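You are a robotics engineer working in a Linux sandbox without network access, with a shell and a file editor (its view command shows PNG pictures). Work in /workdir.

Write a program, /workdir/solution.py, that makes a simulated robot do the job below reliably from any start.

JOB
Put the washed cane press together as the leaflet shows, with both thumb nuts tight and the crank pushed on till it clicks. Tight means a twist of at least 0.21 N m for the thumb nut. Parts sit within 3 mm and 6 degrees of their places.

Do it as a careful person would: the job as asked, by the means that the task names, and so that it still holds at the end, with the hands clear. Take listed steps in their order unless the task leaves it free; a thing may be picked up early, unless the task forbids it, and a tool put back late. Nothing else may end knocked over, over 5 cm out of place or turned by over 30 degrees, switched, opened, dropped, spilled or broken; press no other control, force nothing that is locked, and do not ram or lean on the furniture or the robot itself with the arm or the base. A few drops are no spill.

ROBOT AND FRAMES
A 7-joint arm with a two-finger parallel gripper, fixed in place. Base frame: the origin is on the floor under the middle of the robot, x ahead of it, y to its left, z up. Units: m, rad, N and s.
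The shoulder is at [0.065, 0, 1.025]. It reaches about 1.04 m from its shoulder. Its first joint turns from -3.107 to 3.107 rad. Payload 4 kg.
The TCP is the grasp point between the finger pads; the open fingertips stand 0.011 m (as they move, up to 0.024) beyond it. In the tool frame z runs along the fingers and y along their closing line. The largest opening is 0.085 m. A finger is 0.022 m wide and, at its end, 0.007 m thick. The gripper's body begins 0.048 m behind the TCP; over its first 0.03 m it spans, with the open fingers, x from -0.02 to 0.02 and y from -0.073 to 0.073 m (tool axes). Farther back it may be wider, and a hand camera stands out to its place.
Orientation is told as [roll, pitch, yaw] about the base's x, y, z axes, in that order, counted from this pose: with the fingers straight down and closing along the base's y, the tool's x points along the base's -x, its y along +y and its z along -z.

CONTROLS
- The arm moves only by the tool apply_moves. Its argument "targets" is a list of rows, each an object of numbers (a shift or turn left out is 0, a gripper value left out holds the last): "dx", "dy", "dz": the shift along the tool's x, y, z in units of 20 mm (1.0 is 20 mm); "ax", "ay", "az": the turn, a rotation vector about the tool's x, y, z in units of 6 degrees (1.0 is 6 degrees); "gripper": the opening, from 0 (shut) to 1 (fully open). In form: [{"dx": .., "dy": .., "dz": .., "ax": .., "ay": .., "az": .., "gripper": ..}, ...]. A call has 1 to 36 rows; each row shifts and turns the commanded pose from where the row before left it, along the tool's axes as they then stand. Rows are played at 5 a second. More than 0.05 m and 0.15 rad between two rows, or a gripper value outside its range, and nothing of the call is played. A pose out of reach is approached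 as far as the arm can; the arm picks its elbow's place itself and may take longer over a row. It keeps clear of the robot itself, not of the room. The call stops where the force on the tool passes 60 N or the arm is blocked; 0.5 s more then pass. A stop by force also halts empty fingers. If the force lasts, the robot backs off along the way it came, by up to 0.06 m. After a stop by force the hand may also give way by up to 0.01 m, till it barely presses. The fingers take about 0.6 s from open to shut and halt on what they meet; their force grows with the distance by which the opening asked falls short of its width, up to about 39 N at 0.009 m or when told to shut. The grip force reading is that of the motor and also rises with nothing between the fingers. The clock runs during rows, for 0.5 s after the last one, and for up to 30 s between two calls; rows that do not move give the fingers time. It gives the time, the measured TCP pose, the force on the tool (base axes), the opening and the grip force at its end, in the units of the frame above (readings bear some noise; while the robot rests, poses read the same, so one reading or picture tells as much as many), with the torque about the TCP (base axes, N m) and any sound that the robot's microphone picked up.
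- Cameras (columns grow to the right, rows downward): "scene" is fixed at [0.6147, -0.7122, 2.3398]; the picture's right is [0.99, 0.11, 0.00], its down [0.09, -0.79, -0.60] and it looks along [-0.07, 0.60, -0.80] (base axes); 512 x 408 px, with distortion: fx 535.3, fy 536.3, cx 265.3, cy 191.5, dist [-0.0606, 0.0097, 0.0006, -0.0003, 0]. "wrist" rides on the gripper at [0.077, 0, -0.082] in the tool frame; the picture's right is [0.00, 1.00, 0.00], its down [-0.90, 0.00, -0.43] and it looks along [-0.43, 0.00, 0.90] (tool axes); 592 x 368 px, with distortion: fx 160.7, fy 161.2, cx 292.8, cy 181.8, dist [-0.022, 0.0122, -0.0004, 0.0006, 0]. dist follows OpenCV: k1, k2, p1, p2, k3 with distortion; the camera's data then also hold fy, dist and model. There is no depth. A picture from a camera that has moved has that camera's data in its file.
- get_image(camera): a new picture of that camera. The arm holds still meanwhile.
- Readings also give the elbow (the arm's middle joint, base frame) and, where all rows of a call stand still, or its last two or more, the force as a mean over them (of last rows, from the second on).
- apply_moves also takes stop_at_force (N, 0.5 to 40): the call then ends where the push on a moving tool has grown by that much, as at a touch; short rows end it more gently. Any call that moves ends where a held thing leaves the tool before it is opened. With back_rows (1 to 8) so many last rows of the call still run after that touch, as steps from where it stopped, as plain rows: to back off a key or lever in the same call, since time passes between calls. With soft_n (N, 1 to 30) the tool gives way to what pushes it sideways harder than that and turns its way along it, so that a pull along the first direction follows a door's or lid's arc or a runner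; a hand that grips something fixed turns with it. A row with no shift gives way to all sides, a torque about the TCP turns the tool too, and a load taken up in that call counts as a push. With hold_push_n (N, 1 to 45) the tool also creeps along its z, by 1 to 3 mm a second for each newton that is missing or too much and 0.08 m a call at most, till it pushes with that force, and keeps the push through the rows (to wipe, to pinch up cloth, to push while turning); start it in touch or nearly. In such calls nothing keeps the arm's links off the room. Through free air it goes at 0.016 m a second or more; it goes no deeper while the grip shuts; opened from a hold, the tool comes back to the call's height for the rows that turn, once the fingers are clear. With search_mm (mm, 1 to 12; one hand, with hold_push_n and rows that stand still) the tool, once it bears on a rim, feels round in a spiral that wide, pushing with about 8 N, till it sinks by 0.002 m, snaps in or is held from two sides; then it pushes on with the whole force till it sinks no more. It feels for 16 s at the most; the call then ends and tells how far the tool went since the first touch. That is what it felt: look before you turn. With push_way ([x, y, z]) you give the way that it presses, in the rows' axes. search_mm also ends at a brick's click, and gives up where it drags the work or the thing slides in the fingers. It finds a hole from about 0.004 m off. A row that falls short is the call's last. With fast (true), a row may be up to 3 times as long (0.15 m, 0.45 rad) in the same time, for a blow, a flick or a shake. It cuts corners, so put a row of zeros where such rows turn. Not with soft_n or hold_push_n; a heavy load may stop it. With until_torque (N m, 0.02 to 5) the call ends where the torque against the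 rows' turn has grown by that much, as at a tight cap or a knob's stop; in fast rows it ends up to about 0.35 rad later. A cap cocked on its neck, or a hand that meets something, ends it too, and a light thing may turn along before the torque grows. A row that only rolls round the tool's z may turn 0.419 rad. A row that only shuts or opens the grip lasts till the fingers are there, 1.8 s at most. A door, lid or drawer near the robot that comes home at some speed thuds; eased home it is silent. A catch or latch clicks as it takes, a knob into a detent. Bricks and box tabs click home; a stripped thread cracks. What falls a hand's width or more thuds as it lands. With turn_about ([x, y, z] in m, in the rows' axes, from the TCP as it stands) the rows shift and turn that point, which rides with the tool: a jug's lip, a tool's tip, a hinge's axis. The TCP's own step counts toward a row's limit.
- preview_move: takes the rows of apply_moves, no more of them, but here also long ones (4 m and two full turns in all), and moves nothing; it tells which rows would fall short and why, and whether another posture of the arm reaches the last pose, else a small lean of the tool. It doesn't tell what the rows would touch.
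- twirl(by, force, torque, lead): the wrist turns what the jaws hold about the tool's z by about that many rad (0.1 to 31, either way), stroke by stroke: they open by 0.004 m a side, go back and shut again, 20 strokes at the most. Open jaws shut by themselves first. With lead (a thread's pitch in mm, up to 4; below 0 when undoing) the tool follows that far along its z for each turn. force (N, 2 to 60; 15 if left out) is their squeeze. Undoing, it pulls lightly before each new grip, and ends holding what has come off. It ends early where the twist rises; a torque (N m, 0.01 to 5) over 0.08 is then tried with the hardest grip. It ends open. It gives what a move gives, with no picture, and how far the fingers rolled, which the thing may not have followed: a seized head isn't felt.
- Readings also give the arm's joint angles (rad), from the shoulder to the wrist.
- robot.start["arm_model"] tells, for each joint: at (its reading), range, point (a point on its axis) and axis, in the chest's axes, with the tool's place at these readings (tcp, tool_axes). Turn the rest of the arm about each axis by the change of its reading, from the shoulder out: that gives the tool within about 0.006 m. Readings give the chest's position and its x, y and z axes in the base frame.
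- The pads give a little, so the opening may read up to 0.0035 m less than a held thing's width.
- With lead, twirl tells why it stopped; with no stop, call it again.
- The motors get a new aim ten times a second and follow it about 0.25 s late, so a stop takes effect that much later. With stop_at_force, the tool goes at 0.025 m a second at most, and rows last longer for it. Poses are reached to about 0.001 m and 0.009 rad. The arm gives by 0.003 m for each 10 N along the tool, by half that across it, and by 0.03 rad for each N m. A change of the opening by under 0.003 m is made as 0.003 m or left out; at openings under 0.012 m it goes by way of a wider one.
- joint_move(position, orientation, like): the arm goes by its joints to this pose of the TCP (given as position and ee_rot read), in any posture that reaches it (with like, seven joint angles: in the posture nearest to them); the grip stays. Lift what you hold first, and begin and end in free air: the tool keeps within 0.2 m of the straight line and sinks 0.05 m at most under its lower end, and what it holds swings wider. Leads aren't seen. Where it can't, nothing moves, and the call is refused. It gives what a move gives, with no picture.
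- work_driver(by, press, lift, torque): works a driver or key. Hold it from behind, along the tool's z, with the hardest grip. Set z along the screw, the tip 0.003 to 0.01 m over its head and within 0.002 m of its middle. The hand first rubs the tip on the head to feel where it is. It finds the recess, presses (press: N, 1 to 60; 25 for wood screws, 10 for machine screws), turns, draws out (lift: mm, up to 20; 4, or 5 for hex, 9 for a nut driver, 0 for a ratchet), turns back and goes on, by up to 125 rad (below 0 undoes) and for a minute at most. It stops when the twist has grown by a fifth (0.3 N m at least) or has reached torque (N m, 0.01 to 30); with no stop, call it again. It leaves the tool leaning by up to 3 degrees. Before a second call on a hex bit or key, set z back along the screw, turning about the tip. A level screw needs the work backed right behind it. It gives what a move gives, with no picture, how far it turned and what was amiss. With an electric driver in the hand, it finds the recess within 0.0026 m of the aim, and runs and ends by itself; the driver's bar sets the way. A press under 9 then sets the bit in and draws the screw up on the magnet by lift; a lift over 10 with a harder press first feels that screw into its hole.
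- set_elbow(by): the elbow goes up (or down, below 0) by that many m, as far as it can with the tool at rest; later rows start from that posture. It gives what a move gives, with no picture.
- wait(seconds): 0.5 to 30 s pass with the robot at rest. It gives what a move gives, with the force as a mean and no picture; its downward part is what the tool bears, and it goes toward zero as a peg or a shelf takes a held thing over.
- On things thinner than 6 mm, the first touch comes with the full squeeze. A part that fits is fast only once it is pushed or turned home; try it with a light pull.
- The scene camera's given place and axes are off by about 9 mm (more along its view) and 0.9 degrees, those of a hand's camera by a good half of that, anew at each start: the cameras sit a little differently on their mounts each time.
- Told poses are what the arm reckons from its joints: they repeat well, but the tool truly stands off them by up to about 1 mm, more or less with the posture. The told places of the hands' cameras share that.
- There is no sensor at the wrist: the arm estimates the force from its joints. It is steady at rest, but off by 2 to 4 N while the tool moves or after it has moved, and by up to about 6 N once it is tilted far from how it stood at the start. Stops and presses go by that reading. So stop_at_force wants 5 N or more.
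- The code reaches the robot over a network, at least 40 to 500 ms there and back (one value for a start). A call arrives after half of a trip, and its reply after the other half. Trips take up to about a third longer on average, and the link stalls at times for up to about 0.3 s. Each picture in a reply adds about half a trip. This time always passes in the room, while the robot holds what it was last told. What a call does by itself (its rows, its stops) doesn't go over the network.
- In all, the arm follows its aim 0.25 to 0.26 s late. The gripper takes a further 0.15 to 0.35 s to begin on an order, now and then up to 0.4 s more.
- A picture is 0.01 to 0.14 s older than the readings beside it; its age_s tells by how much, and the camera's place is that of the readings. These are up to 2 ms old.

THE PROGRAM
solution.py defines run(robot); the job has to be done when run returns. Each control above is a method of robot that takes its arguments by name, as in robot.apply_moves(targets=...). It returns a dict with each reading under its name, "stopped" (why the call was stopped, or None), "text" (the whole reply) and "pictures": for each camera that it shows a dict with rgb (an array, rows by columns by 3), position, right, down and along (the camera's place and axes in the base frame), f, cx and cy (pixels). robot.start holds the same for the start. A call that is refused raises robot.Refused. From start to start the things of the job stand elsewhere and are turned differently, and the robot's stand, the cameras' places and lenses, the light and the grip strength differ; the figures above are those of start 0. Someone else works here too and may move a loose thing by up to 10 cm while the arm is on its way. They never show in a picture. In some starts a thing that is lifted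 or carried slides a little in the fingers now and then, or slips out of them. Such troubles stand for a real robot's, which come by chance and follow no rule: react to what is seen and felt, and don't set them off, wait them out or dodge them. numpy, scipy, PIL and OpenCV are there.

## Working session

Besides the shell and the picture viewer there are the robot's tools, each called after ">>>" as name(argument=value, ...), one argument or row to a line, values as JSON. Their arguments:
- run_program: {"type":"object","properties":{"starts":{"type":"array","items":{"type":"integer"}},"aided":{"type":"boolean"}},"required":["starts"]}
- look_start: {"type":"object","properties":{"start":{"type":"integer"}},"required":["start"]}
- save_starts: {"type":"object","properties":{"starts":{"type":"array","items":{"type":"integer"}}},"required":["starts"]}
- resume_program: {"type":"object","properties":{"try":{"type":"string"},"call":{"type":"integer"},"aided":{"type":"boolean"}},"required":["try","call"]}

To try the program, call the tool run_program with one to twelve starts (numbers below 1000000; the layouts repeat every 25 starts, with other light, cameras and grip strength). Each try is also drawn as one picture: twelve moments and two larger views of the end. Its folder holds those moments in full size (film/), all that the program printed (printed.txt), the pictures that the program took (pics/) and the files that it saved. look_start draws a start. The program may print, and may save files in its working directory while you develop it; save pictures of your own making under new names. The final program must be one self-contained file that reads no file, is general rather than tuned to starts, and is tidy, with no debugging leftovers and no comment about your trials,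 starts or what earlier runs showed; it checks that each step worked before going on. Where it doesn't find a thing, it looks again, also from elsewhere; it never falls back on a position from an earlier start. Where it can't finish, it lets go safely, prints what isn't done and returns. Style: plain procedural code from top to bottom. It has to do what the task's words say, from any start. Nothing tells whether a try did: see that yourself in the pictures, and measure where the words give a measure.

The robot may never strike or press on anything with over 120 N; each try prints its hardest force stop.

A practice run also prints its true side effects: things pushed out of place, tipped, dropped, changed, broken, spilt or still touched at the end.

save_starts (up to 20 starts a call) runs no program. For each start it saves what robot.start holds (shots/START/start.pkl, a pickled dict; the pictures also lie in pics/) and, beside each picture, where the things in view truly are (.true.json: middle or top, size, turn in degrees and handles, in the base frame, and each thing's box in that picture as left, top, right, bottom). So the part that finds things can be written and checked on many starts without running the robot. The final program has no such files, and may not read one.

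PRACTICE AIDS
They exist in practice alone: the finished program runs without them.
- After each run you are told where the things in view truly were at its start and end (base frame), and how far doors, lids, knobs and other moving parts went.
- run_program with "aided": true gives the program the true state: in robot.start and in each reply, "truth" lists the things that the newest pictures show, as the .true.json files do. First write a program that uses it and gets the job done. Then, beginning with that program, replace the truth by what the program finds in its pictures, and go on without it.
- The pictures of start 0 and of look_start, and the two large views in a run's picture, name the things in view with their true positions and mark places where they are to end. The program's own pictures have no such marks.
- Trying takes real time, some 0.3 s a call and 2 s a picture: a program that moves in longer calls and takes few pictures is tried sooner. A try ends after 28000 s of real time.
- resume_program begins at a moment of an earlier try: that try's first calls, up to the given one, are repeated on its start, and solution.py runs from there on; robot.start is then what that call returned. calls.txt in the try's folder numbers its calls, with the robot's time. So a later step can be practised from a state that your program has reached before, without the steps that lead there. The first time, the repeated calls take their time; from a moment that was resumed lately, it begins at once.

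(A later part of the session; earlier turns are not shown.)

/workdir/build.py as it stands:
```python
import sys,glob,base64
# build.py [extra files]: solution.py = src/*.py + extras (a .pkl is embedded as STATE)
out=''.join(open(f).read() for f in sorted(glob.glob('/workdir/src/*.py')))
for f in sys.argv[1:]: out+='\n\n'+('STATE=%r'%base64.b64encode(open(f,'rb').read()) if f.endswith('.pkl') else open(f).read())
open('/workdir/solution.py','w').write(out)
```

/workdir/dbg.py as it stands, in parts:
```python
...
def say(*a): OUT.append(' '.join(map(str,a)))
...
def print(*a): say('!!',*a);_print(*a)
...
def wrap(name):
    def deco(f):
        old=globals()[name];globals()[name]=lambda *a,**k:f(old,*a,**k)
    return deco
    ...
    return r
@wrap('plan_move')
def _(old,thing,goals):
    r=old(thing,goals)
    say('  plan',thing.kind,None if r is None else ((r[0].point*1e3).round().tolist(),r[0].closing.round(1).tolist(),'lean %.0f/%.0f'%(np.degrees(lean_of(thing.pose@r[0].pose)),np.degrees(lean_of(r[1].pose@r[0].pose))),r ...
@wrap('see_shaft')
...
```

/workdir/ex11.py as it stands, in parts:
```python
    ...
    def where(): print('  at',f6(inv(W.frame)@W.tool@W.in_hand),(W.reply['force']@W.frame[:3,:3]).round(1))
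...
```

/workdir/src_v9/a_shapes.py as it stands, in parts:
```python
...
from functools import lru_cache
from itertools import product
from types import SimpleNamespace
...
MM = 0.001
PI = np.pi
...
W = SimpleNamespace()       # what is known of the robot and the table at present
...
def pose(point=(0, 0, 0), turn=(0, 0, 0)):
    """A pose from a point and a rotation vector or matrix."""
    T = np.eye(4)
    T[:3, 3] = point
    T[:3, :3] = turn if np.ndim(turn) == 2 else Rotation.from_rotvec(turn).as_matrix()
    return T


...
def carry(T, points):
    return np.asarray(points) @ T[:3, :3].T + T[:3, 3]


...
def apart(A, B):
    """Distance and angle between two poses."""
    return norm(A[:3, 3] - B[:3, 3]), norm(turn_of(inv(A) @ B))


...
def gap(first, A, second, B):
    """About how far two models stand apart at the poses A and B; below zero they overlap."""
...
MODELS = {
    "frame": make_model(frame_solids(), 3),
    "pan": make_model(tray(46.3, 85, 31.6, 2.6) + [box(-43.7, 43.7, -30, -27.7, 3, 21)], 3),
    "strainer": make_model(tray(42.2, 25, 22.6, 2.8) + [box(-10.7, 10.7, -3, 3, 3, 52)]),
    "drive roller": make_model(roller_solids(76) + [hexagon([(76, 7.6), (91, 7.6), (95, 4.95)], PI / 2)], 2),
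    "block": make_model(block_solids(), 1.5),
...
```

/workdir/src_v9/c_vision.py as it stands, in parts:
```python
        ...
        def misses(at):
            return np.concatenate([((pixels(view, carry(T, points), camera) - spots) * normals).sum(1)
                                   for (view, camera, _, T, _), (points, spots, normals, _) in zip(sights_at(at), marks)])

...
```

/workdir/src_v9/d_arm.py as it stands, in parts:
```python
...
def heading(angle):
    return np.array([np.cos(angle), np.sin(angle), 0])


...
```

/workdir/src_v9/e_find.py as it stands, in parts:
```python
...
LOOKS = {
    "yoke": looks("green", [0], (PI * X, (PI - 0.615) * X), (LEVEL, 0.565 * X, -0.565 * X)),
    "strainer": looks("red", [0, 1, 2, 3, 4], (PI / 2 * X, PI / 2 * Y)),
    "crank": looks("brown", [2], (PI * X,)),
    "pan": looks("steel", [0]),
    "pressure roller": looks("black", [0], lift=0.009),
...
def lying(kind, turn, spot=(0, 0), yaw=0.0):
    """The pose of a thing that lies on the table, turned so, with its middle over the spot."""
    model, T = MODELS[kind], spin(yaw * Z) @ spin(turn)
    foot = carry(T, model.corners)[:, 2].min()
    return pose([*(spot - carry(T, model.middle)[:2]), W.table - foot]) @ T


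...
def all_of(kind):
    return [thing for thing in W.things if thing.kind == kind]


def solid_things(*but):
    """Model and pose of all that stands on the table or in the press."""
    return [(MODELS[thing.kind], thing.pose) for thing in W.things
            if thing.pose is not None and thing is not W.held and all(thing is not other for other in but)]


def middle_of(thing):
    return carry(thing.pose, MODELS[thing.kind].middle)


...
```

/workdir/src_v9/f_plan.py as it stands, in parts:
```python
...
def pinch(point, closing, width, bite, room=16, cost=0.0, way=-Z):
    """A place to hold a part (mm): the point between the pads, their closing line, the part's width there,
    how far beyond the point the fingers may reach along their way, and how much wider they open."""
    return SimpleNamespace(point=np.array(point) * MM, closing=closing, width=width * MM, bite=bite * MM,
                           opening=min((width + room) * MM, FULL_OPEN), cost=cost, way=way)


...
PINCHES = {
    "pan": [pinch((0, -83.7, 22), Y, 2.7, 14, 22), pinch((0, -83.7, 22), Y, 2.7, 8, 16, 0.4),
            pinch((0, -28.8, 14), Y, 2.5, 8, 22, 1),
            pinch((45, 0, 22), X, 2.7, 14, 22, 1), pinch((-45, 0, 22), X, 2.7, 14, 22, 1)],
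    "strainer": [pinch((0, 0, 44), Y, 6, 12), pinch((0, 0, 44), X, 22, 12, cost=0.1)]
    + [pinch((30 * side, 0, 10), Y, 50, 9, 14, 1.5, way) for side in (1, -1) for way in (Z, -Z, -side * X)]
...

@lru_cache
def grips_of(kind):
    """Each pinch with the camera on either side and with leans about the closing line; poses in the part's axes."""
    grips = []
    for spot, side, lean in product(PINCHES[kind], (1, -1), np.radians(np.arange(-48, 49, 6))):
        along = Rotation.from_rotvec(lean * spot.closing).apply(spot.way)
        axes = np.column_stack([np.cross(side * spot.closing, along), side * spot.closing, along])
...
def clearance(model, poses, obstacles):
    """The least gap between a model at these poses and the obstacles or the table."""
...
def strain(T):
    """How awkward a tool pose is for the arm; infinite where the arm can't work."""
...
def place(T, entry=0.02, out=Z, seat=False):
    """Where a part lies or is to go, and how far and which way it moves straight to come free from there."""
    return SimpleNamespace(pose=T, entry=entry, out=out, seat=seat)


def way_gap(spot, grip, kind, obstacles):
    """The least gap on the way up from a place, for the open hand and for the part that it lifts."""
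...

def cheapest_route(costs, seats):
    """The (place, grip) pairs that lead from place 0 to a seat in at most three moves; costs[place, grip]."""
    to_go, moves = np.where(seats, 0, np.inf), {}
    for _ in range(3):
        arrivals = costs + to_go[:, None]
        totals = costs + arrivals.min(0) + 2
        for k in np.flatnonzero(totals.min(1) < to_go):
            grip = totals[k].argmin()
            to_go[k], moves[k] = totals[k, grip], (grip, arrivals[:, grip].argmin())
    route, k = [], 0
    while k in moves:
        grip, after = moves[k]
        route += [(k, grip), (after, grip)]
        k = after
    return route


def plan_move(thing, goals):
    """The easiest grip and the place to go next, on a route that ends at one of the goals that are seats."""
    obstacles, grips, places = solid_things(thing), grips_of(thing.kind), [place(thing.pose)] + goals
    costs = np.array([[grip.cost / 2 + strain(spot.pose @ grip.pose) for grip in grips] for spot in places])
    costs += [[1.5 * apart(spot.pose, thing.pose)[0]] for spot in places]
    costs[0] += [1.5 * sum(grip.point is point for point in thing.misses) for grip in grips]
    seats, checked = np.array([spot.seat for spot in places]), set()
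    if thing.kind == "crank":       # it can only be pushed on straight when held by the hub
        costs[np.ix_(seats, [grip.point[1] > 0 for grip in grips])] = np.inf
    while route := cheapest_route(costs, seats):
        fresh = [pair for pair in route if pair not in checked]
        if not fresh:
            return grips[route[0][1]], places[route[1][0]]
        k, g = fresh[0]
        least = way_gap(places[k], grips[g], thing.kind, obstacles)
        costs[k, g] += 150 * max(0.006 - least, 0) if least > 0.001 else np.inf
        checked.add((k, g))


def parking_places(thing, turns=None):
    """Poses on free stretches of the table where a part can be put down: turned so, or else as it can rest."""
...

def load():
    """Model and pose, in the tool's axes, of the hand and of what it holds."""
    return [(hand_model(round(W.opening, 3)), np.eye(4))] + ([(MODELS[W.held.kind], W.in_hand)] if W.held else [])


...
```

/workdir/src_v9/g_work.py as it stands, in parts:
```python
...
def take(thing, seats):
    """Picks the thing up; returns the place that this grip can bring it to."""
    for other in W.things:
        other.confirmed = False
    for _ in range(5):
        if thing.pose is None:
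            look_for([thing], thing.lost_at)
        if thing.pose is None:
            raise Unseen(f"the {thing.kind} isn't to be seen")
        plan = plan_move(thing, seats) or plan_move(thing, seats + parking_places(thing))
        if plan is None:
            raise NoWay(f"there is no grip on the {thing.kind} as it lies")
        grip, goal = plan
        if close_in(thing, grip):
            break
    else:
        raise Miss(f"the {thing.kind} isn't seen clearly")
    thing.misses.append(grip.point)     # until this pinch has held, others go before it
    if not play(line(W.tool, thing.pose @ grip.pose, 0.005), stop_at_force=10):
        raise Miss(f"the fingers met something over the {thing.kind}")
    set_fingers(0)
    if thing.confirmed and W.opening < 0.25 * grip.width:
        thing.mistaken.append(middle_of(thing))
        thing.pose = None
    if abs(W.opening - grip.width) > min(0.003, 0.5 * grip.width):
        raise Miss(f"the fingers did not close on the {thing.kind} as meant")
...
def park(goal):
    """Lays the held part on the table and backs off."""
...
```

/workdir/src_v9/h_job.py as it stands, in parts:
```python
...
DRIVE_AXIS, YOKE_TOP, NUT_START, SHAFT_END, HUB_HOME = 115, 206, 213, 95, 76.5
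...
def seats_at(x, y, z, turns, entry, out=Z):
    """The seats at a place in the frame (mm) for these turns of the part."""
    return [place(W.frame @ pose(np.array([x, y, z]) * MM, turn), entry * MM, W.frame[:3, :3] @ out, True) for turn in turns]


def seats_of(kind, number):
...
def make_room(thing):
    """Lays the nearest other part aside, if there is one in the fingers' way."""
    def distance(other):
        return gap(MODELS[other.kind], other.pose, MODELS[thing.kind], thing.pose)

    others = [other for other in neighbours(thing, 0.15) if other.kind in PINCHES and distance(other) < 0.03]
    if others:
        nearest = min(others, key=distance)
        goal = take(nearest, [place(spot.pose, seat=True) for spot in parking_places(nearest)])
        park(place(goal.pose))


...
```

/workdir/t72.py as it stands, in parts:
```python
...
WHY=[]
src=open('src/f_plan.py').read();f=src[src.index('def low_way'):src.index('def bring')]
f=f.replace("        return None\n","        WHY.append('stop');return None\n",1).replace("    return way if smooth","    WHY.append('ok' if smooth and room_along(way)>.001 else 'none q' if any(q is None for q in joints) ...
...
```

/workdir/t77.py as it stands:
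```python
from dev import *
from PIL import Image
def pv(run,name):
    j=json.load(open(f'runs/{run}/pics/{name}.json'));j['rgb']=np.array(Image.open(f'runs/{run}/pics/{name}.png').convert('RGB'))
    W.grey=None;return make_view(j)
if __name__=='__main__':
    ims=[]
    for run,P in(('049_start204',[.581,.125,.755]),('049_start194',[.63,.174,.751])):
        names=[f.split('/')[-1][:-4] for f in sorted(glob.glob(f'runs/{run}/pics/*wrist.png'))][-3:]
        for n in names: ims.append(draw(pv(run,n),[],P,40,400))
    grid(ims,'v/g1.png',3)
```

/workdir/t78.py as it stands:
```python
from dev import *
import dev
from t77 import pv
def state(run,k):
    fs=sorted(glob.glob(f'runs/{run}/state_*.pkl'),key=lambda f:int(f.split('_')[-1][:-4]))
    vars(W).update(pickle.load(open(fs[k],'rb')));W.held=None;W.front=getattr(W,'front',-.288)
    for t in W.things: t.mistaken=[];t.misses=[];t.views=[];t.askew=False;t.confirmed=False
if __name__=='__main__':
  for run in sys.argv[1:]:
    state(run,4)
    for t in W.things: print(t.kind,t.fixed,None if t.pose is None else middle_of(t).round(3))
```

```bash
cd /workdir && nproc && free -g | head -2 && cat > t80.py <<'E'
"""Monte Carlo: parts at rest against things; is there a plan?"""
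from t78 import *
from multiprocessing import Pool
STEP={'pan':0,'strainer':1,'drive roller':2,'block':4,'pressure roller':5,'yoke':6,'nut':7,'crank':9}
RUNS=['044_start178','044_start180','044_start181','044_start182','044_start183','044_start184','044_start185','048_start186','048_start189','048_start191','048_start192','048_start193','048_start195','048_start196']
def scene(kind,seed):
    rng=np.random.default_rng(seed);state(RUNS[seed%len(RUNS)],STEP[kind])
    t=[t for t in all_of(kind) if not t.fixed][0];m=MODELS[kind];obs=solid_things(t)
    rests=LOOKS[kind].rests;turn=rests[rng.integers(len(rests))];yaw=rng.uniform(0,2*PI)
    while True:
        p=carry(W.frame,[rng.uniform(-.35,.35),rng.uniform(W.front+.05,.15),0])[:2];d=heading(rng.uniform(0,2*PI))[:2]
        if clearance(m,[lying(kind,turn,p,yaw)],obs)<.001: continue
        for s in np.arange(0,.1,.002):
            if clearance(m,[lying(kind,turn,p+s*d,yaw)],obs)<.0005: break
        else: continue
        t.pose=lying(kind,turn,p+(s-.001)*d,yaw);break
    near=min((o for o in W.things if o is not t and o.pose is not None),key=lambda o:gap(MODELS[o.kind],o.pose,m,t.pose))
    return t,near,turn
def seats_for(kind):
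    if kind=='crank': return seats_at(HUB_HOME,0,DRIVE_AXIS,[(k*PI/3)*X for k in range(6)],SHAFT_END-HUB_HOME+3,X)
    return seats_of(kind,int(kind=='block'))
def one(a):
    kind,seed=a;t,near,turn=scene(kind,seed);seats=seats_for(kind);t0=time.time()
    if 'find_plan' in globals(): r=find_plan(t,seats)
    else: r=plan_move(t,seats) or plan_move(t,seats+parking_places(t))
    return kind,seed,r is not None,near.kind,np.round(turn,1).tolist(),(carry(inv(W.frame),middle_of(t))*1e3).round().tolist(),time.time()-t0
if __name__=='__main__':
    N=int(sys.argv[1]);kinds=sys.argv[2:] or list(STEP)
    with Pool(4) as P: R=P.map(one,[(k,s) for k in kinds for s in range(N)],1)
    for k in kinds:
        r=[x for x in R if x[0]==k];bad=[x for x in r if not x[2]]
        print(k,len(bad),'of',len(r),'time max %.1f mean %.1f'%(max(x[-1] for x in r),np.mean([x[-1] for x in r])))
        for x in bad[:12]: print('   ',x[1],*x[3:6])
E
OMP_NUM_THREADS=1 OPENBLAS_NUM_THREADS=1 timeout 570 python t80.py 56
```

```text
2
               total        used        free      shared  buff/cache   available
Mem:               3           0           3           0           0           3
```

```bash
cd /workdir && python - <<'E'
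s=open('t80.py').read()
s=s.replace("""    with Pool(4) as P: R=P.map(one,[(k,s) for k in kinds for s in range(N)],1)
    for k in kinds:
        r=[x for x in R if x[0]==k];bad""","""    P=Pool(2)
    for k in kinds:
        r=P.map(one,[(k,s) for s in range(N)],1);bad""").replace("*x[3:6])","*x[3:6],flush=True)").replace("for x in r])))\n","for x in r])),flush=True)\n")
open('t80.py','w').write(s)
E
OMP_NUM_THREADS=1 OPENBLAS_NUM_THREADS=1 timeout 560 python t80.py 42 block nut strainer crank yoke
```

```text
block 17 of 42 time max 6.5 mean 1.7
    0 frame [0.0, 1.6, 0.0] [-106.0, -47.0, 11.0]
    4 crank [0.0, 1.6, 0.0] [351.0, -86.0, 11.0]
    5 yoke rest [0.0, 1.6, 0.0] [-301.0, 66.0, 11.0]
    7 frame [0.0, 1.6, 0.0] [-23.0, 91.0, 11.0]
    8 frame [0.0, 1.6, 0.0] [-106.0, 67.0, 11.0]
    12 leaflet [1.6, 0.0, 0.0] [149.0, 185.0, 14.0]
    13 pressure roller [0.0, 1.6, 0.0] [312.0, 59.0, 12.0]
    18 nut [0.0, 1.6, 0.0] [-80.0, -156.0, 11.0]
    20 yoke rest [0.0, 1.6, 0.0] [-291.0, -41.0, 11.0]
    22 nut [0.0, 1.6, 0.0] [-314.0, -26.0, 11.0]
    24 leaflet [1.6, 0.0, 0.0] [37.0, 121.0, 14.0]
    29 yoke [0.0, 1.6, 0.0] [-420.0, -88.0, 11.0]
nut 15 of 42 time max 11.2 mean 3.4
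    0 frame [1.6, 0.0, 0.0] [100.0, 1.0, 16.0]
    3 leaflet [1.6, 0.0, 0.0] [67.0, 203.0, 15.0]
    4 crank [1.6, 0.0, 0.0] [358.0, -82.0, 16.0]
    7 frame [1.6, 0.0, 0.0] [-23.0, 87.0, 16.0]
    8 frame [1.6, 0.0, 0.0] [-102.0, 67.0, 16.0]
    10 leaflet [1.6, 0.0, 0.0] [-16.0, 152.0, 16.0]
    13 cradle [1.6, 0.0, 0.0] [311.0, 97.0, 16.0]
    15 yoke rest [1.6, 0.0, 0.0] [-296.0, 50.0, 15.0]
    17 frame [1.6, 0.0, 0.0] [45.0, -146.0, 16.0]
    18 nut [1.6, 0.0, 0.0] [-75.0, -152.0, 15.0]
    22 nut [1.6, 0.0, 0.0] [-315.0, -29.0, 16.0]
    24 leaflet [3.1, 0.0, 0.0] [36.0, 123.0, 9.0]
strainer 6 of 42 time max 4.4 mean 1.9
    11 drive roller [0.0, 0.0, 0.0] [265.0, -42.0, 26.0]
    12 pressure roller [1.6, 0.0, 0.0] [122.0, 134.0, 25.0]
    23 drive roller [0.0, 0.0, 0.0] [247.0, -159.0, 26.0]
    25 block [1.6, 0.0, 0.0] [-59.0, -198.0, 25.0]
    30 cradle [0.0, 0.0, 0.0] [264.0, -37.0, 26.0]
    36 block [1.6, 0.0, 0.0] [-142.0, 17.0, 25.0]
crank 1 of 42 time max 25.0 mean 9.3
    41 leaflet [3.1, 0.0, 0.0] [108.0, 226.0, 13.0]
yoke 0 of 42 time max 2.7 mean 0.8
```

```bash
cd /workdir && python - <<'E'
import re
p='src/f_plan.py';s=open(p).read()
s=s.replace('''@lru_cache
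def grips_of(kind):
    """Each pinch with the camera on either side and with leans about the closing line; poses in the part's axes."""
    grips = []
    for spot, side, lean in product(PINCHES[kind], (1, -1), np.radians(np.arange(-48, 49, 6))):
''','''def makeshift_pinches(thing):
    """Narrow, shallow pinches from above and all round, for a part that has come to rest against something.
    One that takes the part by its corners only turns it square to the pads, for the next try."""
    model, upward = MODELS[thing.kind], thing.pose[2, :3]
    down = -np.sign(upward) * np.eye(3)[np.abs(upward).argmax()]
    pinches = []
    for k, aside, depth in product(range(12), (0, -8, 8), (9, 14, 19)):
        closing = Rotation.from_rotvec(k * PI / 12 * down).apply(np.roll(down, 1))
        axes = np.column_stack([np.cross(closing, down), closing, down])
        x, y, z = ((model.points - model.middle) @ axes).T / MM
        tips = z[np.abs(x - aside) < 11].min() + depth
        whole, upper = (y[(np.abs(x - aside) < 11) & (z < tips - margin)] for margin in (0, 3))
        width = np.ptp(whole)
        if 5 < width < min(np.ptp(upper) + 0.7, 75):
            point = model.middle / MM + axes @ [aside, whole.min() + width / 2, tips - 5]
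            pinches.append(pinch(point, closing, width, 5, 8, width / 8 + abs(aside) / 16 - depth / 10, down))
    return pinches


def grips_with(pinches, step=6):
    """Each pinch with the camera on either side and with leans about the closing line; poses in the part's axes."""
    grips = []
    for spot, side, lean in product(pinches, (1, -1), np.radians(np.arange(-48, 49, step))):
''')
s=s.replace('''def plan_move(thing, goals):
    """The easiest grip and the place to go next, on a route that ends at one of the goals that are seats."""
    obstacles, grips, places = solid_things(thing), grips_of(thing.kind), [place(thing.pose)] + goals
    costs = np.array([[grip.cost / 2 + strain(spot.pose @ grip.pose) for grip in grips] for spot in places])
    costs += [[1.5 * apart(spot.pose, thing.pose)[0]] for spot in places]
    costs[0] += [1.5 * sum(grip.point is point for point in thing.misses) for grip in grips]
    seats, checked = np.array([spot.seat for spot in places]), set()
    if thing.kind == "crank":       # it can only be pushed on straight when held by the hub
        costs[np.ix_(seats, [grip.point[1] > 0 for grip in grips])] = np.inf
    while route := cheapest_route(costs, seats):
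''','''def plan_move(thing, grips, seats, spots):
    """The easiest grip and the place to go next, on a route over the spots to a seat or, without seats, to a spot."""
    obstacles, places = solid_things(thing), [place(thing.pose)] + seats + spots
    costs = np.array([[grip.cost / 2 + strain(spot.pose @ grip.pose) for grip in grips] for spot in places])
    costs += [[1.5 * apart(spot.pose, thing.pose)[0]] for spot in places]
    costs[0] += [1.5 * times_missed(thing, grip) for grip in grips]
    ends, checked = np.array([False] + [spot.seat or not seats for spot in places[1:]]), set()
    if thing.kind == "crank" and seats:       # it can only be pushed on straight when held by the hub
        costs[np.ix_(ends, [grip.point[1] > 0 for grip in grips])] = np.inf
    while route := cheapest_route(costs, ends):
''')
s=s.replace('''def cheapest_route(costs, seats):
    """The (place, grip) pairs that lead from place 0 to a seat in at most three moves; costs[place, grip]."""
    to_go, moves = np.where(seats, 0, np.inf), {}
''','''def times_missed(thing, grip):
    return sum(np.allclose([grip.point, grip.closing], [missed.point, missed.closing]) for missed in thing.misses)


def cheapest_route(costs, ends):
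    """The (place, grip) pairs that lead from place 0 to one of the ends in at most three moves; costs[place, grip]."""
    to_go, moves = np.where(ends, 0, np.inf), {}
''')
s=s.replace('''def load():''','''def makeshift_grips(thing):
    """The best few of the makeshift grips that have room where the part lies."""
    def cost(grip):
        return grip.cost + strain(thing.pose @ grip.pose) + 1.5 * times_missed(thing, grip)

    obstacles, grips = solid_things(thing), sorted(grips_with(makeshift_pinches(thing), 12), key=cost)
    return list(islice((grip for grip in grips if cost(grip) < np.inf
                        and way_gap(place(thing.pose), grip, thing.kind, obstacles) > 0.001), 40))


def find_plan(thing, seats):
    """A grip and the place to go with it: a seat if that can be done, else a free stretch of the table."""
    grips = grips_with(PINCHES[thing.kind])
    plan = plan_move(thing, grips, seats, []) or plan_move(thing, grips, seats, parking_places(thing))
    if plan is None and (grips := makeshift_grips(thing)):
        plan = plan_move(thing, grips, [], parking_places(thing))
    return plan


def load():''')
open(p,'w').write(s)
p='src/a_shapes.py';s=open(p).read()
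s=s.replace('from itertools import product','from itertools import islice, product');open(p,'w').write(s)
p='src/g_work.py';s=open(p).read()
s=s.replace('plan = plan_move(thing, seats) or plan_move(thing, seats + parking_places(thing))','plan = find_plan(thing, seats)')
s=s.replace('thing.misses.append(grip.point)     #','thing.misses.append(grip)       #')
open(p,'w').write(s)
p='src/h_job.py';s=open(p).read()
s=s.replace('''        nearest = min(others, key=distance)
        goal = take(nearest, [place(spot.pose, seat=True) for spot in parking_places(nearest)])
        park(place(goal.pose))
''','''        park(take(min(others, key=distance), []))
''')
open(p,'w').write(s)
p='dbg.py';s=open(p).read()
s=s.replace('''@wrap('plan_move')
def _(old,thing,goals):
    r=old(thing,goals)
    say('  plan',thing.kind,None if r is None else ((r[0].point*1e3).round().tolist(),''','''@wrap('find_plan')
def _(old,thing,goals):
    r=old(thing,goals)
    say('  plan',thing.kind,None if r is None else ((r[0].point*1e3).round().tolist(),'w %.0f/%.0f'%(r[0].width*1e3,r[0].opening*1e3),''')
open(p,'w').write(s)
E
grep -n "grips_of\|plan_move" src/*.py; OMP_NUM_THREADS=1 OPENBLAS_NUM_THREADS=1 timeout 560 python t80.py 42 block nut strainer
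```

```text
src/f_plan.py:175:def plan_move(thing, grips, seats, spots):
src/f_plan.py:227:    plan = plan_move(thing, grips, seats, []) or plan_move(thing, grips, seats, parking_places(thing))
src/f_plan.py:229:        plan = plan_move(thing, grips, [], parking_places(thing))
block 1 of 42 time max 11.3 mean 3.8
    13 pressure roller [0.0, 1.6, 0.0] [312.0, 59.0, 12.0]
nut 0 of 42 time max 15.8 mean 5.2
strainer 3 of 42 time max 36.7 mean 4.3
    11 drive roller [0.0, 0.0, 0.0] [265.0, -42.0, 26.0]
    23 drive roller [0.0, 0.0, 0.0] [247.0, -159.0, 26.0]
    30 cradle [0.0, 0.0, 0.0] [264.0, -37.0, 26.0]
```

```bash
cd /workdir && python build.py && python t45.py; python build.py dbg.py; cat ex18.py; cat rep.py
```

```text
unused globals ['run']
attrs never read []
long lines []
1848 lines
RNG=np.random.default_rng(int(abs(hash(str(0)))%1000)+7);DROPS={};IN_BRING=[False]
_bring=bring
def bring(goal):
    IN_BRING[0]=True
    try: _bring(goal)
    finally: IN_BRING[0]=False
_move=move
def move(poses):
    kind=W.held.kind if W.held else None
    rng=np.random.default_rng(W.robot.n*1000+int(W.tool[0,3]*1e4))
    if IN_BRING[0] and kind in QUOTA and DROPS.get(kind,0)<QUOTA[kind] and len(poses)>12:
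        DROPS[kind]=DROPS.get(kind,0)+1
        k=int(rng.integers(2,min(len(poses)-5,22)));rows=[]
        for i,(A,B) in enumerate(zip([W.tool]+poses,poses[:k+5])):
            s=inv(A)@B;r=dict(zip(("dx","dy","dz","ax","ay","az"),map(float,[*s[:3,3]/.02,*turn_of(s)/np.radians(6)])))
            if i==k: r['gripper']=(W.grip.width+.008)/FULL_OPEN
            rows.append(r)
        h,W.held=W.held,None;h.pose=None
        note(W.robot.apply_moves(targets=rows));h.lost_at=carry(W.tool@W.in_hand,MODELS[kind].middle);W.robot.wait(seconds=2)
        r=W.robot.get_image(camera='scene');at=carry(inv(W.frame)@poses[k+1]@W.in_hand,MODELS[kind].middle)
        say('!! DROP',kind,'row',k,'at',(at*1e3).round(),'->',[((carry(inv(W.frame),t['centre'])*1e3).round().tolist(),t['tilt']) for t in r['truth'] if t['name']==NAME.get(kind,kind)])
        state('drop');raise Setback('dropped on purpose')
    _move(poses)
def tighten(nut):
    go(backed_off(W.tool,.035),.01);nut.fixed=True;raise Done()
class Done(Exception): pass
_do=do_step
def do_step(kind,n):
    DROPS.clear()
    try: ok=_do(kind,n)
    except Done: ok=True
    if not ok: say('!! STEP FAILED',kind)
    return ok or kind=='nut'
QUOTA={'pan':2,'strainer':2,'block':1,'yoke':1,'nut':1,'crank':2}
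import sys,glob,re
import numpy as np
# exceptions-only view of the logs of a run
for f in sorted(glob.glob(f'/workdir/runs/{sys.argv[1]}*/log.txt')):
    print('##',f.split('/')[-2]);step='';shown=False
    for l in open(f):
        l=l.rstrip();bad=False
        if l.startswith('=='): step=l;shown=False;bad=l.startswith('== end');l='' if bad else l
        m=re.search(r'err\[(.*?)\]',l)
        if m and np.abs(eval('['+m[1]+']')).max()>2.2: bad=True
        if l.startswith('!!') or 'WIDE' in l or l.startswith('  moved') or l.startswith('  crank') or 'thud' in l or 'crack' in l: bad=True
        if l.startswith('  search'):
            sc=[float(x) for x in re.findall(r', (0\.\d+)\)',l)];bad=step!='' or min(sc[:10])<.45
            l=re.sub(r"[(),']",'',l)
        if l.startswith('  found'): bad=True
        if l.startswith('  bring'): p=l.split();bad=float(p[4])>3 or float(p[6])>1.5 or float(p[9])>.3
        if l.startswith('  plan') and ('None' in l or 'False' in l): bad=True
        if l.startswith(('  close_in','  seated')) and 'False' in l: bad=True
        if l.startswith('  held') and float(l.split()[2])<.42: bad=True
        if l.startswith('  seated') and float(l.split()[2])<.38: bad=True
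        if l.startswith('  #'):
            if 'twirl' in l: bad=False if ('torque asked' in l or '}  [' in l) else True
            elif "'stop_at_force': 6" in l: bad=False
            elif step.startswith('== crank') and ("'snap'" in l or "'hold_push_n': 1}" in l): bad=False
            else: bad=True
        if bad:
            if not shown and step: print(step);shown=True
            if l: print(l[:200])
```

>>> run_program(
  starts=[194,204,205,206,207,208],
)

```text
start 194: the program ran to its end; ended at 1194 s after 542 calls; force stops 0; side effects: none; picture: runs/050_start194/film.png
truly, at the start (base frame, m): juice pan middle [0.37, 0.344, 0.756], turned 161.0 degrees; pulp strainer middle [0.547, 0.495, 0.766], turned 80.0 degrees; drive roller middle [0.705, 0.114, 0.773], turned 138.0 degrees; bearing block middle [0.559, 0.08, 0.758], turned -96.0 degrees; bearing block middle [0.451, 0.093, 0.758], turned 51.0 degrees; pressure roller middle [0.707, 0.209, 0.773], turned 89.0 degrees; top yoke middle [0.369, 0.692, 0.767], turned 106.0 degrees; thumb nut middle [0.266, 0.414, 0.749], turned -70.0 degrees; thumb nut middle [0.134, 0.461, 0.749], turned 106.0 degrees; press crank middle [0.752, -0.097, 0.753], turned 67.0 degrees
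truly, at the end (base frame, m): juice pan middle [0.546, 0.261, 0.768], turned -44.0 degrees; pulp strainer middle [0.507, 0.22, 0.782], turned -45.0 degrees; drive roller middle [0.575, 0.274, 0.855], turned -135.0 degrees; bearing block middle [0.527, 0.322, 0.881], turned -45.0 degrees; bearing block middle [0.604, 0.244, 0.881], turned 135.0 degrees; pressure roller middle [0.565, 0.283, 0.908], turned 45.0 degrees; top yoke middle [0.567, 0.282, 0.945], turned -45.0 degrees; thumb nut middle [0.507, 0.302, 0.955], turned -98.0 degrees; thumb nut middle [0.624, 0.264, 0.955], turned 25.0 degrees; press crank middle [0.654, 0.194, 0.814], turned -136.0 degrees; roller cradle middle [0.699, 0.162, 0.749], turned -10.0 degrees; leaflet middle [0.934, 0.344, 0.873], turned -45.0 degrees
Setback: the crank left the fingers
The press is put together.

start 204: the program ran to its end; ended at 2692 s after 1142 calls; force stops 0; side effects: none; picture: runs/050_start204/film.png
truly, at the start (base frame, m): juice pan middle [0.37, 0.22, 0.756], turned -15.0 degrees; pulp strainer middle [0.579, -0.002, 0.766], turned -83.0 degrees; drive roller middle [0.555, -0.368, 0.773], turned 27.0 degrees; bearing block middle [0.682, -0.134, 0.758], turned 146.0 degrees; bearing block middle [0.417, -0.005, 0.758], turned 165.0 degrees; pressure roller middle [0.643, -0.404, 0.773], turned -22.0 degrees; top yoke middle [0.393, -0.115, 0.767], turned 11.0 degrees; thumb nut middle [0.506, 0.254, 0.749], turned -86.0 degrees; thumb nut middle [0.371, 0.073, 0.749], turned 61.0 degrees; press crank middle [0.355, -0.552, 0.753], turned -6.0 degrees
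truly, at the end (base frame, m): juice pan middle [0.521, -0.201, 0.768], turned -90.0 degrees; pulp strainer middle [0.465, -0.202, 0.782], turned -90.0 degrees; drive roller middle [0.55, -0.213, 0.855], turned -180.0 degrees; bearing block middle [0.55, -0.254, 0.881], turned 90.0 degrees; pressure roller middle [0.55, -0.199, 0.908], turned -180.0 degrees; top yoke middle [0.55, -0.201, 0.945], turned -90.0 degrees; thumb nut middle [0.522, -0.145, 0.955], turned 81.0 degrees; thumb nut middle [0.578, -0.255, 0.955], turned 25.0 degrees; press crank middle [0.55, -0.325, 0.814], turned 180.0 degrees; roller cradle middle [0.601, -0.379, 0.749], turned -120.0 degrees; leaflet middle [0.845, -0.384, 0.873], turned -90.0 degrees
Setback: the nut left the fingers
Setback: there is no grip on the nut as it lies
Setback: the nut isn't seen clearly
Setback: the nut left the fingers
Setback: the nut isn't seen clearly
Setback: the nut isn't seen clearly
Setback: the nut isn't seen clearly
Setback: the nut isn't seen clearly
Setback: the nut isn't seen clearly
Setback: the nut isn't seen clearly
Setback: the nut isn't seen clearly
Setback: the nut isn't seen clearly
Setback: the nut isn't seen clearly
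The press is put together.

start 205: the program ran to its end; ended at 1192 s after 510 calls; force stops 0; side effects: none; picture: runs/050_start205/film.png
truly, at the start (base frame, m): juice pan middle [0.188, 0.344, 0.756], turned -142.0 degrees; pulp strainer middle [0.395, 0.404, 0.766], turned 142.0 degrees; drive roller middle [0.747, 0.074, 0.773], turned 125.0 degrees; bearing block middle [0.5, 0.43, 0.758], turned -10.0 degrees; bearing block middle [0.442, 0.182, 0.758], turned -6.0 degrees; pressure roller middle [0.77, 0.166, 0.773], turned 77.0 degrees; top yoke middle [0.19, 0.577, 0.767], turned -155.0 degrees; thumb nut middle [0.334, 0.184, 0.749], turned 76.0 degrees; thumb nut middle [0.355, 0.262, 0.749], turned 37.0 degrees; press crank middle [0.716, -0.117, 0.753], turned 73.0 degrees
truly, at the end (base frame, m): juice pan middle [0.545, 0.263, 0.768], turned -45.0 degrees; pulp strainer middle [0.505, 0.223, 0.782], turned 135.0 degrees; drive roller middle [0.574, 0.273, 0.855], turned -135.0 degrees; bearing block middle [0.604, 0.244, 0.881], turned -45.0 degrees; bearing block middle [0.526, 0.322, 0.881], turned -45.0 degrees; pressure roller middle [0.565, 0.282, 0.908], turned 45.0 degrees; top yoke middle [0.565, 0.282, 0.945], turned 135.0 degrees; thumb nut middle [0.507, 0.302, 0.955], turned 79.0 degrees; thumb nut middle [0.624, 0.264, 0.955], turned 18.0 degrees; press crank middle [0.654, 0.194, 0.814], turned 46.0 degrees; roller cradle middle [0.751, 0.123, 0.749], turned -22.0 degrees; leaflet middle [0.967, 0.283, 0.873], turned -48.0 degrees
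The press is put together.

start 206: the program ran to its end; ended at 1123 s after 530 calls; force stops 0; side effects: none; picture: runs/050_start206/film.png
truly, at the start (base frame, m): juice pan middle [0.472, 0.49, 0.756], turned 118.0 degrees; pulp strainer middle [0.663, 0.423, 0.766], turned 9.0 degrees; drive roller middle [0.632, 0.174, 0.773], turned 78.0 degrees; bearing block middle [0.239, 0.303, 0.758], turned -26.0 degrees; bearing block middle [0.363, 0.288, 0.758], turned 61.0 degrees; pressure roller middle [0.716, 0.219, 0.773], turned 29.0 degrees; top yoke middle [0.332, 0.636, 0.766], turned 171.0 degrees; thumb nut middle [0.232, 0.47, 0.749], turned -62.0 degrees; thumb nut middle [0.087, 0.421, 0.749], turned 81.0 degrees; press crank middle [0.677, -0.011, 0.753], turned 35.0 degrees
truly, at the end (base frame, m): juice pan middle [0.508, 0.297, 0.768], turned -45.0 degrees; pulp strainer middle [0.47, 0.257, 0.782], turned -45.0 degrees; drive roller middle [0.539, 0.309, 0.855], turned -135.0 degrees; bearing block middle [0.569, 0.28, 0.881], turned 135.0 degrees; pressure roller middle [0.53, 0.319, 0.908], turned 45.0 degrees; top yoke middle [0.531, 0.318, 0.945], turned 135.0 degrees; thumb nut middle [0.472, 0.337, 0.955], turned -94.0 degrees; thumb nut middle [0.589, 0.299, 0.955], turned -6.0 degrees; press crank middle [0.619, 0.23, 0.814], turned 45.0 degrees; roller cradle middle [0.67, 0.202, 0.749], turned -70.0 degrees; leaflet middle [0.942, 0.293, 0.873], turned -35.0 degrees
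The press is put together.

start 207: the program ran to its end; ended at 1338 s after 602 calls; force stops 0; side effects: none; picture: runs/050_start207/film.png
truly, at the start (base frame, m): juice pan middle [0.378, 0.36, 0.756], turned -28.0 degrees; pulp strainer middle [0.618, 0.476, 0.766], turned 147.0 degrees; drive roller middle [0.676, 0.189, 0.773], turned 120.0 degrees; bearing block middle [0.534, 0.131, 0.758], turned -136.0 degrees; bearing block middle [0.566, 0.088, 0.758], turned 140.0 degrees; pressure roller middle [0.707, 0.279, 0.773], turned 71.0 degrees; top yoke middle [0.483, 0.668, 0.767], turned -42.0 degrees; thumb nut middle [0.245, 0.442, 0.749], turned -17.0 degrees; thumb nut middle [0.189, 0.397, 0.749], turned 15.0 degrees; press crank middle [0.663, -0.019, 0.753], turned 37.0 degrees
truly, at the end (base frame, m): juice pan middle [0.545, 0.332, 0.768], turned -45.0 degrees; pulp strainer middle [0.506, 0.292, 0.782], turned 135.0 degrees; drive roller middle [0.575, 0.344, 0.855], turned -135.0 degrees; bearing block middle [0.604, 0.315, 0.881], turned -45.0 degrees; bearing block middle [0.526, 0.393, 0.881], turned 135.0 degrees; pressure roller middle [0.566, 0.354, 0.908], turned 45.0 degrees; top yoke middle [0.565, 0.354, 0.945], turned -45.0 degrees; thumb nut middle [0.507, 0.373, 0.955], turned -49.0 degrees; thumb nut middle [0.624, 0.334, 0.955], turned -9.0 degrees; press crank middle [0.655, 0.265, 0.814], turned 45.0 degrees; roller cradle middle [0.685, 0.237, 0.749], turned -28.0 degrees; leaflet middle [0.957, 0.357, 0.873], turned -53.0 degrees
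Setback: the block left the fingers
The press is put together.

start 208: the program ran to its end; ended at 1252 s after 524 calls; force stops 0; side effects: none; picture: runs/050_start208/film.png
truly, at the start (base frame, m): juice pan middle [0.372, 0.398, 0.756], turned 137.0 degrees; pulp strainer middle [0.605, 0.57, 0.766], turned -61.0 degrees; drive roller middle [0.684, 0.134, 0.773], turned 89.0 degrees; bearing block middle [0.574, -0.075, 0.758], turned 161.0 degrees; bearing block middle [0.295, 0.476, 0.758], turned 7.0 degrees; pressure roller middle [0.758, 0.194, 0.773], turned 40.0 degrees; top yoke middle [0.37, 0.702, 0.77], turned -76.0 degrees; thumb nut middle [0.381, 0.237, 0.749], turned -127.0 degrees; thumb nut middle [0.246, 0.337, 0.749], turned -61.0 degrees; press crank middle [0.73, -0.05, 0.753], turned 47.0 degrees
truly, at the end (base frame, m): juice pan middle [0.51, 0.297, 0.768], turned -45.0 degrees; pulp strainer middle [0.47, 0.257, 0.782], turned -44.0 degrees; drive roller middle [0.54, 0.309, 0.855], turned -135.0 degrees; bearing block middle [0.569, 0.28, 0.881], turned -45.0 degrees; pressure roller middle [0.53, 0.318, 0.908], turned 45.0 degrees; top yoke middle [0.53, 0.317, 0.945], turned 135.0 degrees; thumb nut middle [0.472, 0.337, 0.955], turned -129.0 degrees; thumb nut middle [0.589, 0.299, 0.955], turned -110.0 degrees; press crank middle [0.618, 0.229, 0.814], turned -135.0 degrees; roller cradle middle [0.716, 0.169, 0.749], turned -59.0 degrees; leaflet middle [0.915, 0.346, 0.873], turned -52.0 degrees
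The press is put together.
```

```bash
cd /workdir && python rep.py 050_start204 | grep -v "^  bring" | cut -c1-170 | sed -n 1,150p
```

```text
## 050_start204
== pan 34 t 86.3
== block 177 t 338.6
  found at [([-146.0, -215.0, 18.0], 0)]
  search [41 42 43] True [block 0.59]
  close_in[39..43] False -
== yoke 276 t 513.8
== nut 312 t 573.0
  #332 apply_moves {} stopped in row 26: the held thing left the tool; the commanded pose is [0.6, 0.6, -0.1] {'heard': 'thud'}
!! lost at [-77.  12. 262.]
!! Setback: the nut left the fingers
  found at [([9.0, 47.0, 39.0], 85)]
  search [68 69 70] True [nut* 0.56]
  plan nut None
!! Setback: there is no grip on the nut as it lies
  found at [None, ([179.0, 51.0, 8.0], 0)]
  search [71 72 73] True [nut* 0.3 cradle 0.66]
  found at [([-225.0, -221.0, 13.0], 44)]
  search [74 75 76 77 78 79 80] False [nut* 0.4]
  found at [([-225.0, -217.0, 16.0], 90)]
  search [81 82 83] True [nut 0.49]
  plan nut ([0.0, 0.0, 11.0], 'w 32/46', [1.0, 0.0, 0.0], 'lean 6/6', False, '[-311.5, -100.4, 15.6][69.3, -69.2, -69.3]')
  close_in[84..84] False -
  close_in[85..85] False -
  plan nut ([0.0, 0.0, 11.0], 'w 32/46', [1.0, 0.0, 0.0], 'lean 6/6', False, '[-311.5, -100.4, 15.6][69.3, -69.2, -69.3]')
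  close_in[86..86] False -
  close_in[87..87] False -
  plan nut ([0.0, 0.0, 11.0], 'w 32/46', [1.0, 0.0, 0.0], 'lean 6/6', False, '[-311.5, -100.4, 15.6][69.3, -69.2, -69.3]')
  close_in[88..88] False -
!! Setback: the nut isn't seen clearly
  found at [([-274.0, -178.0, 9.0], 0), ([-225.0, -217.0, 15.0], 90)]
  search [89 90 91] True [nut 0.43 nut 0.49]
  #460 apply_moves {} stopped in row 6: the held thing left the tool; the commanded pose is  [-1.2, 2.7, -1.1] {}
!! lost at [-231.  -91.   75.]
!! Setback: the nut left the fingers
  found at [([-253.0, -129.0, 9.0], 0)]
  search [95 96 97] True [nut 0.47]
== nut 559 t 1277.6
  plan nut ([0.0, 0.0, 11.0], 'w 32/46', [1.0, 0.0, 0.0], 'lean 6/6', False, '[-291.5, -100.3, 15.6][69.3, -69.2, -69.3]')
  close_in[105..105] False -
  close_in[106..106] False -
  plan nut ([0.0, 0.0, 11.0], 'w 32/46', [1.0, 0.0, 0.0], 'lean 6/6', False, '[-291.5, -100.3, 15.6][69.3, -69.2, -69.3]')
  close_in[107..107] False -
  close_in[108..108] False -
  plan nut ([0.0, 0.0, 11.0], 'w 32/46', [1.0, 0.0, 0.0], 'lean 6/6', False, '[-291.5, -100.3, 15.6][69.3, -69.2, -69.3]')
  close_in[109..109] False -
!! Setback: the nut isn't seen clearly
  found at [([-225.0, -217.0, 15.0], 90)]
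  search [110 111 112] True [nut 0.48]
  plan nut ([0.0, 0.0, 11.0], 'w 32/46', [1.0, 0.0, 0.0], 'lean 6/6', False, '[-291.5, -100.3, 15.6][69.3, -69.2, -69.3]')
  close_in[113..113] False -
  close_in[114..114] False -
  plan nut ([0.0, 0.0, 11.0], 'w 32/46', [1.0, 0.0, 0.0], 'lean 6/6', False, '[-291.5, -100.3, 15.6][69.3, -69.2, -69.3]')
  close_in[115..115] False -
  close_in[116..116] False -
  plan nut ([0.0, 0.0, 11.0], 'w 32/46', [1.0, 0.0, 0.0], 'lean 6/6', False, '[-291.5, -100.3, 15.6][69.3, -69.2, -69.3]')
  close_in[117..117] False -
!! Setback: the nut isn't seen clearly
  found at [([-225.0, -217.0, 16.0], 90)]
  search [118 119 120] True [nut 0.51]
  plan nut ([0.0, 0.0, 11.0], 'w 32/46', [1.0, 0.0, 0.0], 'lean 6/6', False, '[-291.5, -100.3, 15.6][69.3, -69.2, -69.3]')
  close_in[121..121] False -
  close_in[122..122] False -
  plan nut ([0.0, 0.0, 11.0], 'w 32/46', [1.0, 0.0, 0.0], 'lean 6/6', False, '[-291.5, -100.3, 15.6][69.3, -69.2, -69.3]')
  close_in[123..123] False -
  close_in[124..124] False -
  plan nut ([0.0, 0.0, 11.0], 'w 32/46', [1.0, 0.0, 0.0], 'lean 6/6', False, '[-291.5, -100.3, 15.6][69.3, -69.2, -69.3]')
  close_in[125..125] False -
!! Setback: the nut isn't seen clearly
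  found at [([-225.0, -218.0, 16.0], 90)]
  search [126 127 128] True [nut 0.49]
  plan nut ([0.0, 0.0, 11.0], 'w 32/46', [1.0, 0.0, 0.0], 'lean 6/6', False, '[-291.5, -100.3, 15.6][69.3, -69.2, -69.3]')
  close_in[129..129] False -
  close_in[130..130] False -
  plan nut ([0.0, 0.0, 11.0], 'w 32/46', [1.0, 0.0, 0.0], 'lean 6/6', False, '[-291.5, -100.3, 15.6][69.3, -69.2, -69.3]')
  close_in[131..131] False -
  close_in[132..132] False -
  plan nut ([0.0, 0.0, 11.0], 'w 32/46', [1.0, 0.0, 0.0], 'lean 6/6', False, '[-291.5, -100.3, 15.6][69.3, -69.2, -69.3]')
  close_in[133..133] False -
!! Setback: the nut isn't seen clearly
  found at [([-225.0, -217.0, 16.0], 90)]
  search [134 135 136] True [nut 0.47]
  plan nut ([0.0, 0.0, 11.0], 'w 32/46', [1.0, 0.0, 0.0], 'lean 6/6', False, '[-291.5, -100.3, 15.6][69.3, -69.2, -69.3]')
  close_in[137..137] False -
  close_in[138..138] False -
  plan nut ([0.0, 0.0, 11.0], 'w 32/46', [1.0, 0.0, 0.0], 'lean 6/6', False, '[-291.5, -100.3, 15.6][69.3, -69.2, -69.3]')
  close_in[139..139] False -
  close_in[140..140] False -
  plan nut ([0.0, 0.0, 11.0], 'w 32/46', [1.0, 0.0, 0.0], 'lean 6/6', False, '[-291.5, -100.3, 15.6][69.3, -69.2, -69.3]')
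  close_in[141..141] False -
!! Setback: the nut isn't seen clearly
  found at [([-225.0, -217.0, 16.0], 90)]
  search [142 143 144] True [nut 0.48]
  plan nut ([0.0, 0.0, 11.0], 'w 32/46', [1.0, 0.0, 0.0], 'lean 6/6', False, '[-291.5, -100.3, 15.6][69.3, -69.2, -69.3]')
  close_in[145..145] False -
  close_in[146..146] False -
  plan nut ([0.0, 0.0, 11.0], 'w 32/46', [1.0, 0.0, 0.0], 'lean 6/6', False, '[-291.5, -100.3, 15.6][69.3, -69.2, -69.3]')
  close_in[147..147] False -
  close_in[148..148] False -
  plan nut ([0.0, 0.0, 11.0], 'w 32/46', [1.0, 0.0, 0.0], 'lean 6/6', False, '[-291.5, -100.3, 15.6][69.3, -69.2, -69.3]')
  close_in[149..149] False -
!! Setback: the nut isn't seen clearly
  found at [([-225.0, -217.0, 16.0], 90)]
  search [150 151 152] True [nut 0.5]
  plan nut ([0.0, 0.0, 11.0], 'w 32/46', [1.0, 0.0, 0.0], 'lean 6/6', False, '[-291.5, -100.3, 15.6][69.3, -69.2, -69.3]')
  close_in[153..153] False -
  close_in[154..154] False -
  plan nut ([0.0, 0.0, 11.0], 'w 32/46', [1.0, 0.0, 0.0], 'lean 6/6', False, '[-291.5, -100.3, 15.6][69.3, -69.2, -69.3]')
  close_in[155..155] False -
  close_in[156..156] False -
  plan nut ([0.0, 0.0, 11.0], 'w 32/46', [1.0, 0.0, 0.0], 'lean 6/6', False, '[-291.5, -100.3, 15.6][69.3, -69.2, -69.3]')
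  close_in[157..157] False -
!! Setback: the nut isn't seen clearly
  found at [([-225.0, -217.0, 16.0], 90)]
  search [158 159 160] True [nut 0.49]
  plan nut ([0.0, 0.0, 11.0], 'w 32/46', [1.0, 0.0, 0.0], 'lean 6/6', False, '[-291.5, -100.3, 15.6][69.3, -69.2, -69.3]')
  close_in[161..161] False -
  close_in[162..162] False -
  plan nut ([0.0, 0.0, 11.0], 'w 32/46', [1.0, 0.0, 0.0], 'lean 6/6', False, '[-291.5, -100.3, 15.6][69.3, -69.2, -69.3]')
  close_in[163..163] False -
  close_in[164..164] False -
  plan nut ([0.0, 0.0, 11.0], 'w 32/46', [1.0, 0.0, 0.0], 'lean 6/6', False, '[-291.5, -100.3, 15.6][69.3, -69.2, -69.3]')
  close_in[165..165] False -
!! Setback: the nut isn't seen clearly
  found at [([-225.0, -217.0, 16.0], 90)]
  search [166 167 168] True [nut 0.5]
  plan nut ([0.0, 0.0, 11.0], 'w 32/46', [1.0, 0.0, 0.0], 'lean 6/6', False, '[-291.5, -100.3, 15.6][69.3, -69.2, -69.3]')
  close_in[169..169] False -
  close_in[170..170] False -
  plan nut ([0.0, 0.0, 11.0], 'w 32/46', [1.0, 0.0, 0.0], 'lean 6/6', False, '[-291.5, -100.3, 15.6][69.3, -69.2, -69.3]')
  close_in[171..171] False -
  close_in[172..172] False -
  plan nut ([0.0, 0.0, 11.0], 'w 32/46', [1.0, 0.0, 0.0], 'lean 6/6', False, '[-291.5, -100.3, 15.6][69.3, -69.2, -69.3]')
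  close_in[173..173] False -
!! Setback: the nut isn't seen clearly
  found at [([-225.0, -217.0, 16.0], 90)]
  search [174 175 176] True [nut 0.49]
  plan nut ([0.0, 0.0, 11.0], 'w 32/46', [1.0, 0.0, 0.0], 'lean 6/6', False, '[-291.5, -100.3, 15.6][69.3, -69.2, -69.3]')
== crank 1085 t 2603.3
  crank[197] -0.6 mm 5.1 deg -
  crank[198] -0.3 mm -1.0 deg -
!! The press is put together.
== end 1142 t 2691.6
```

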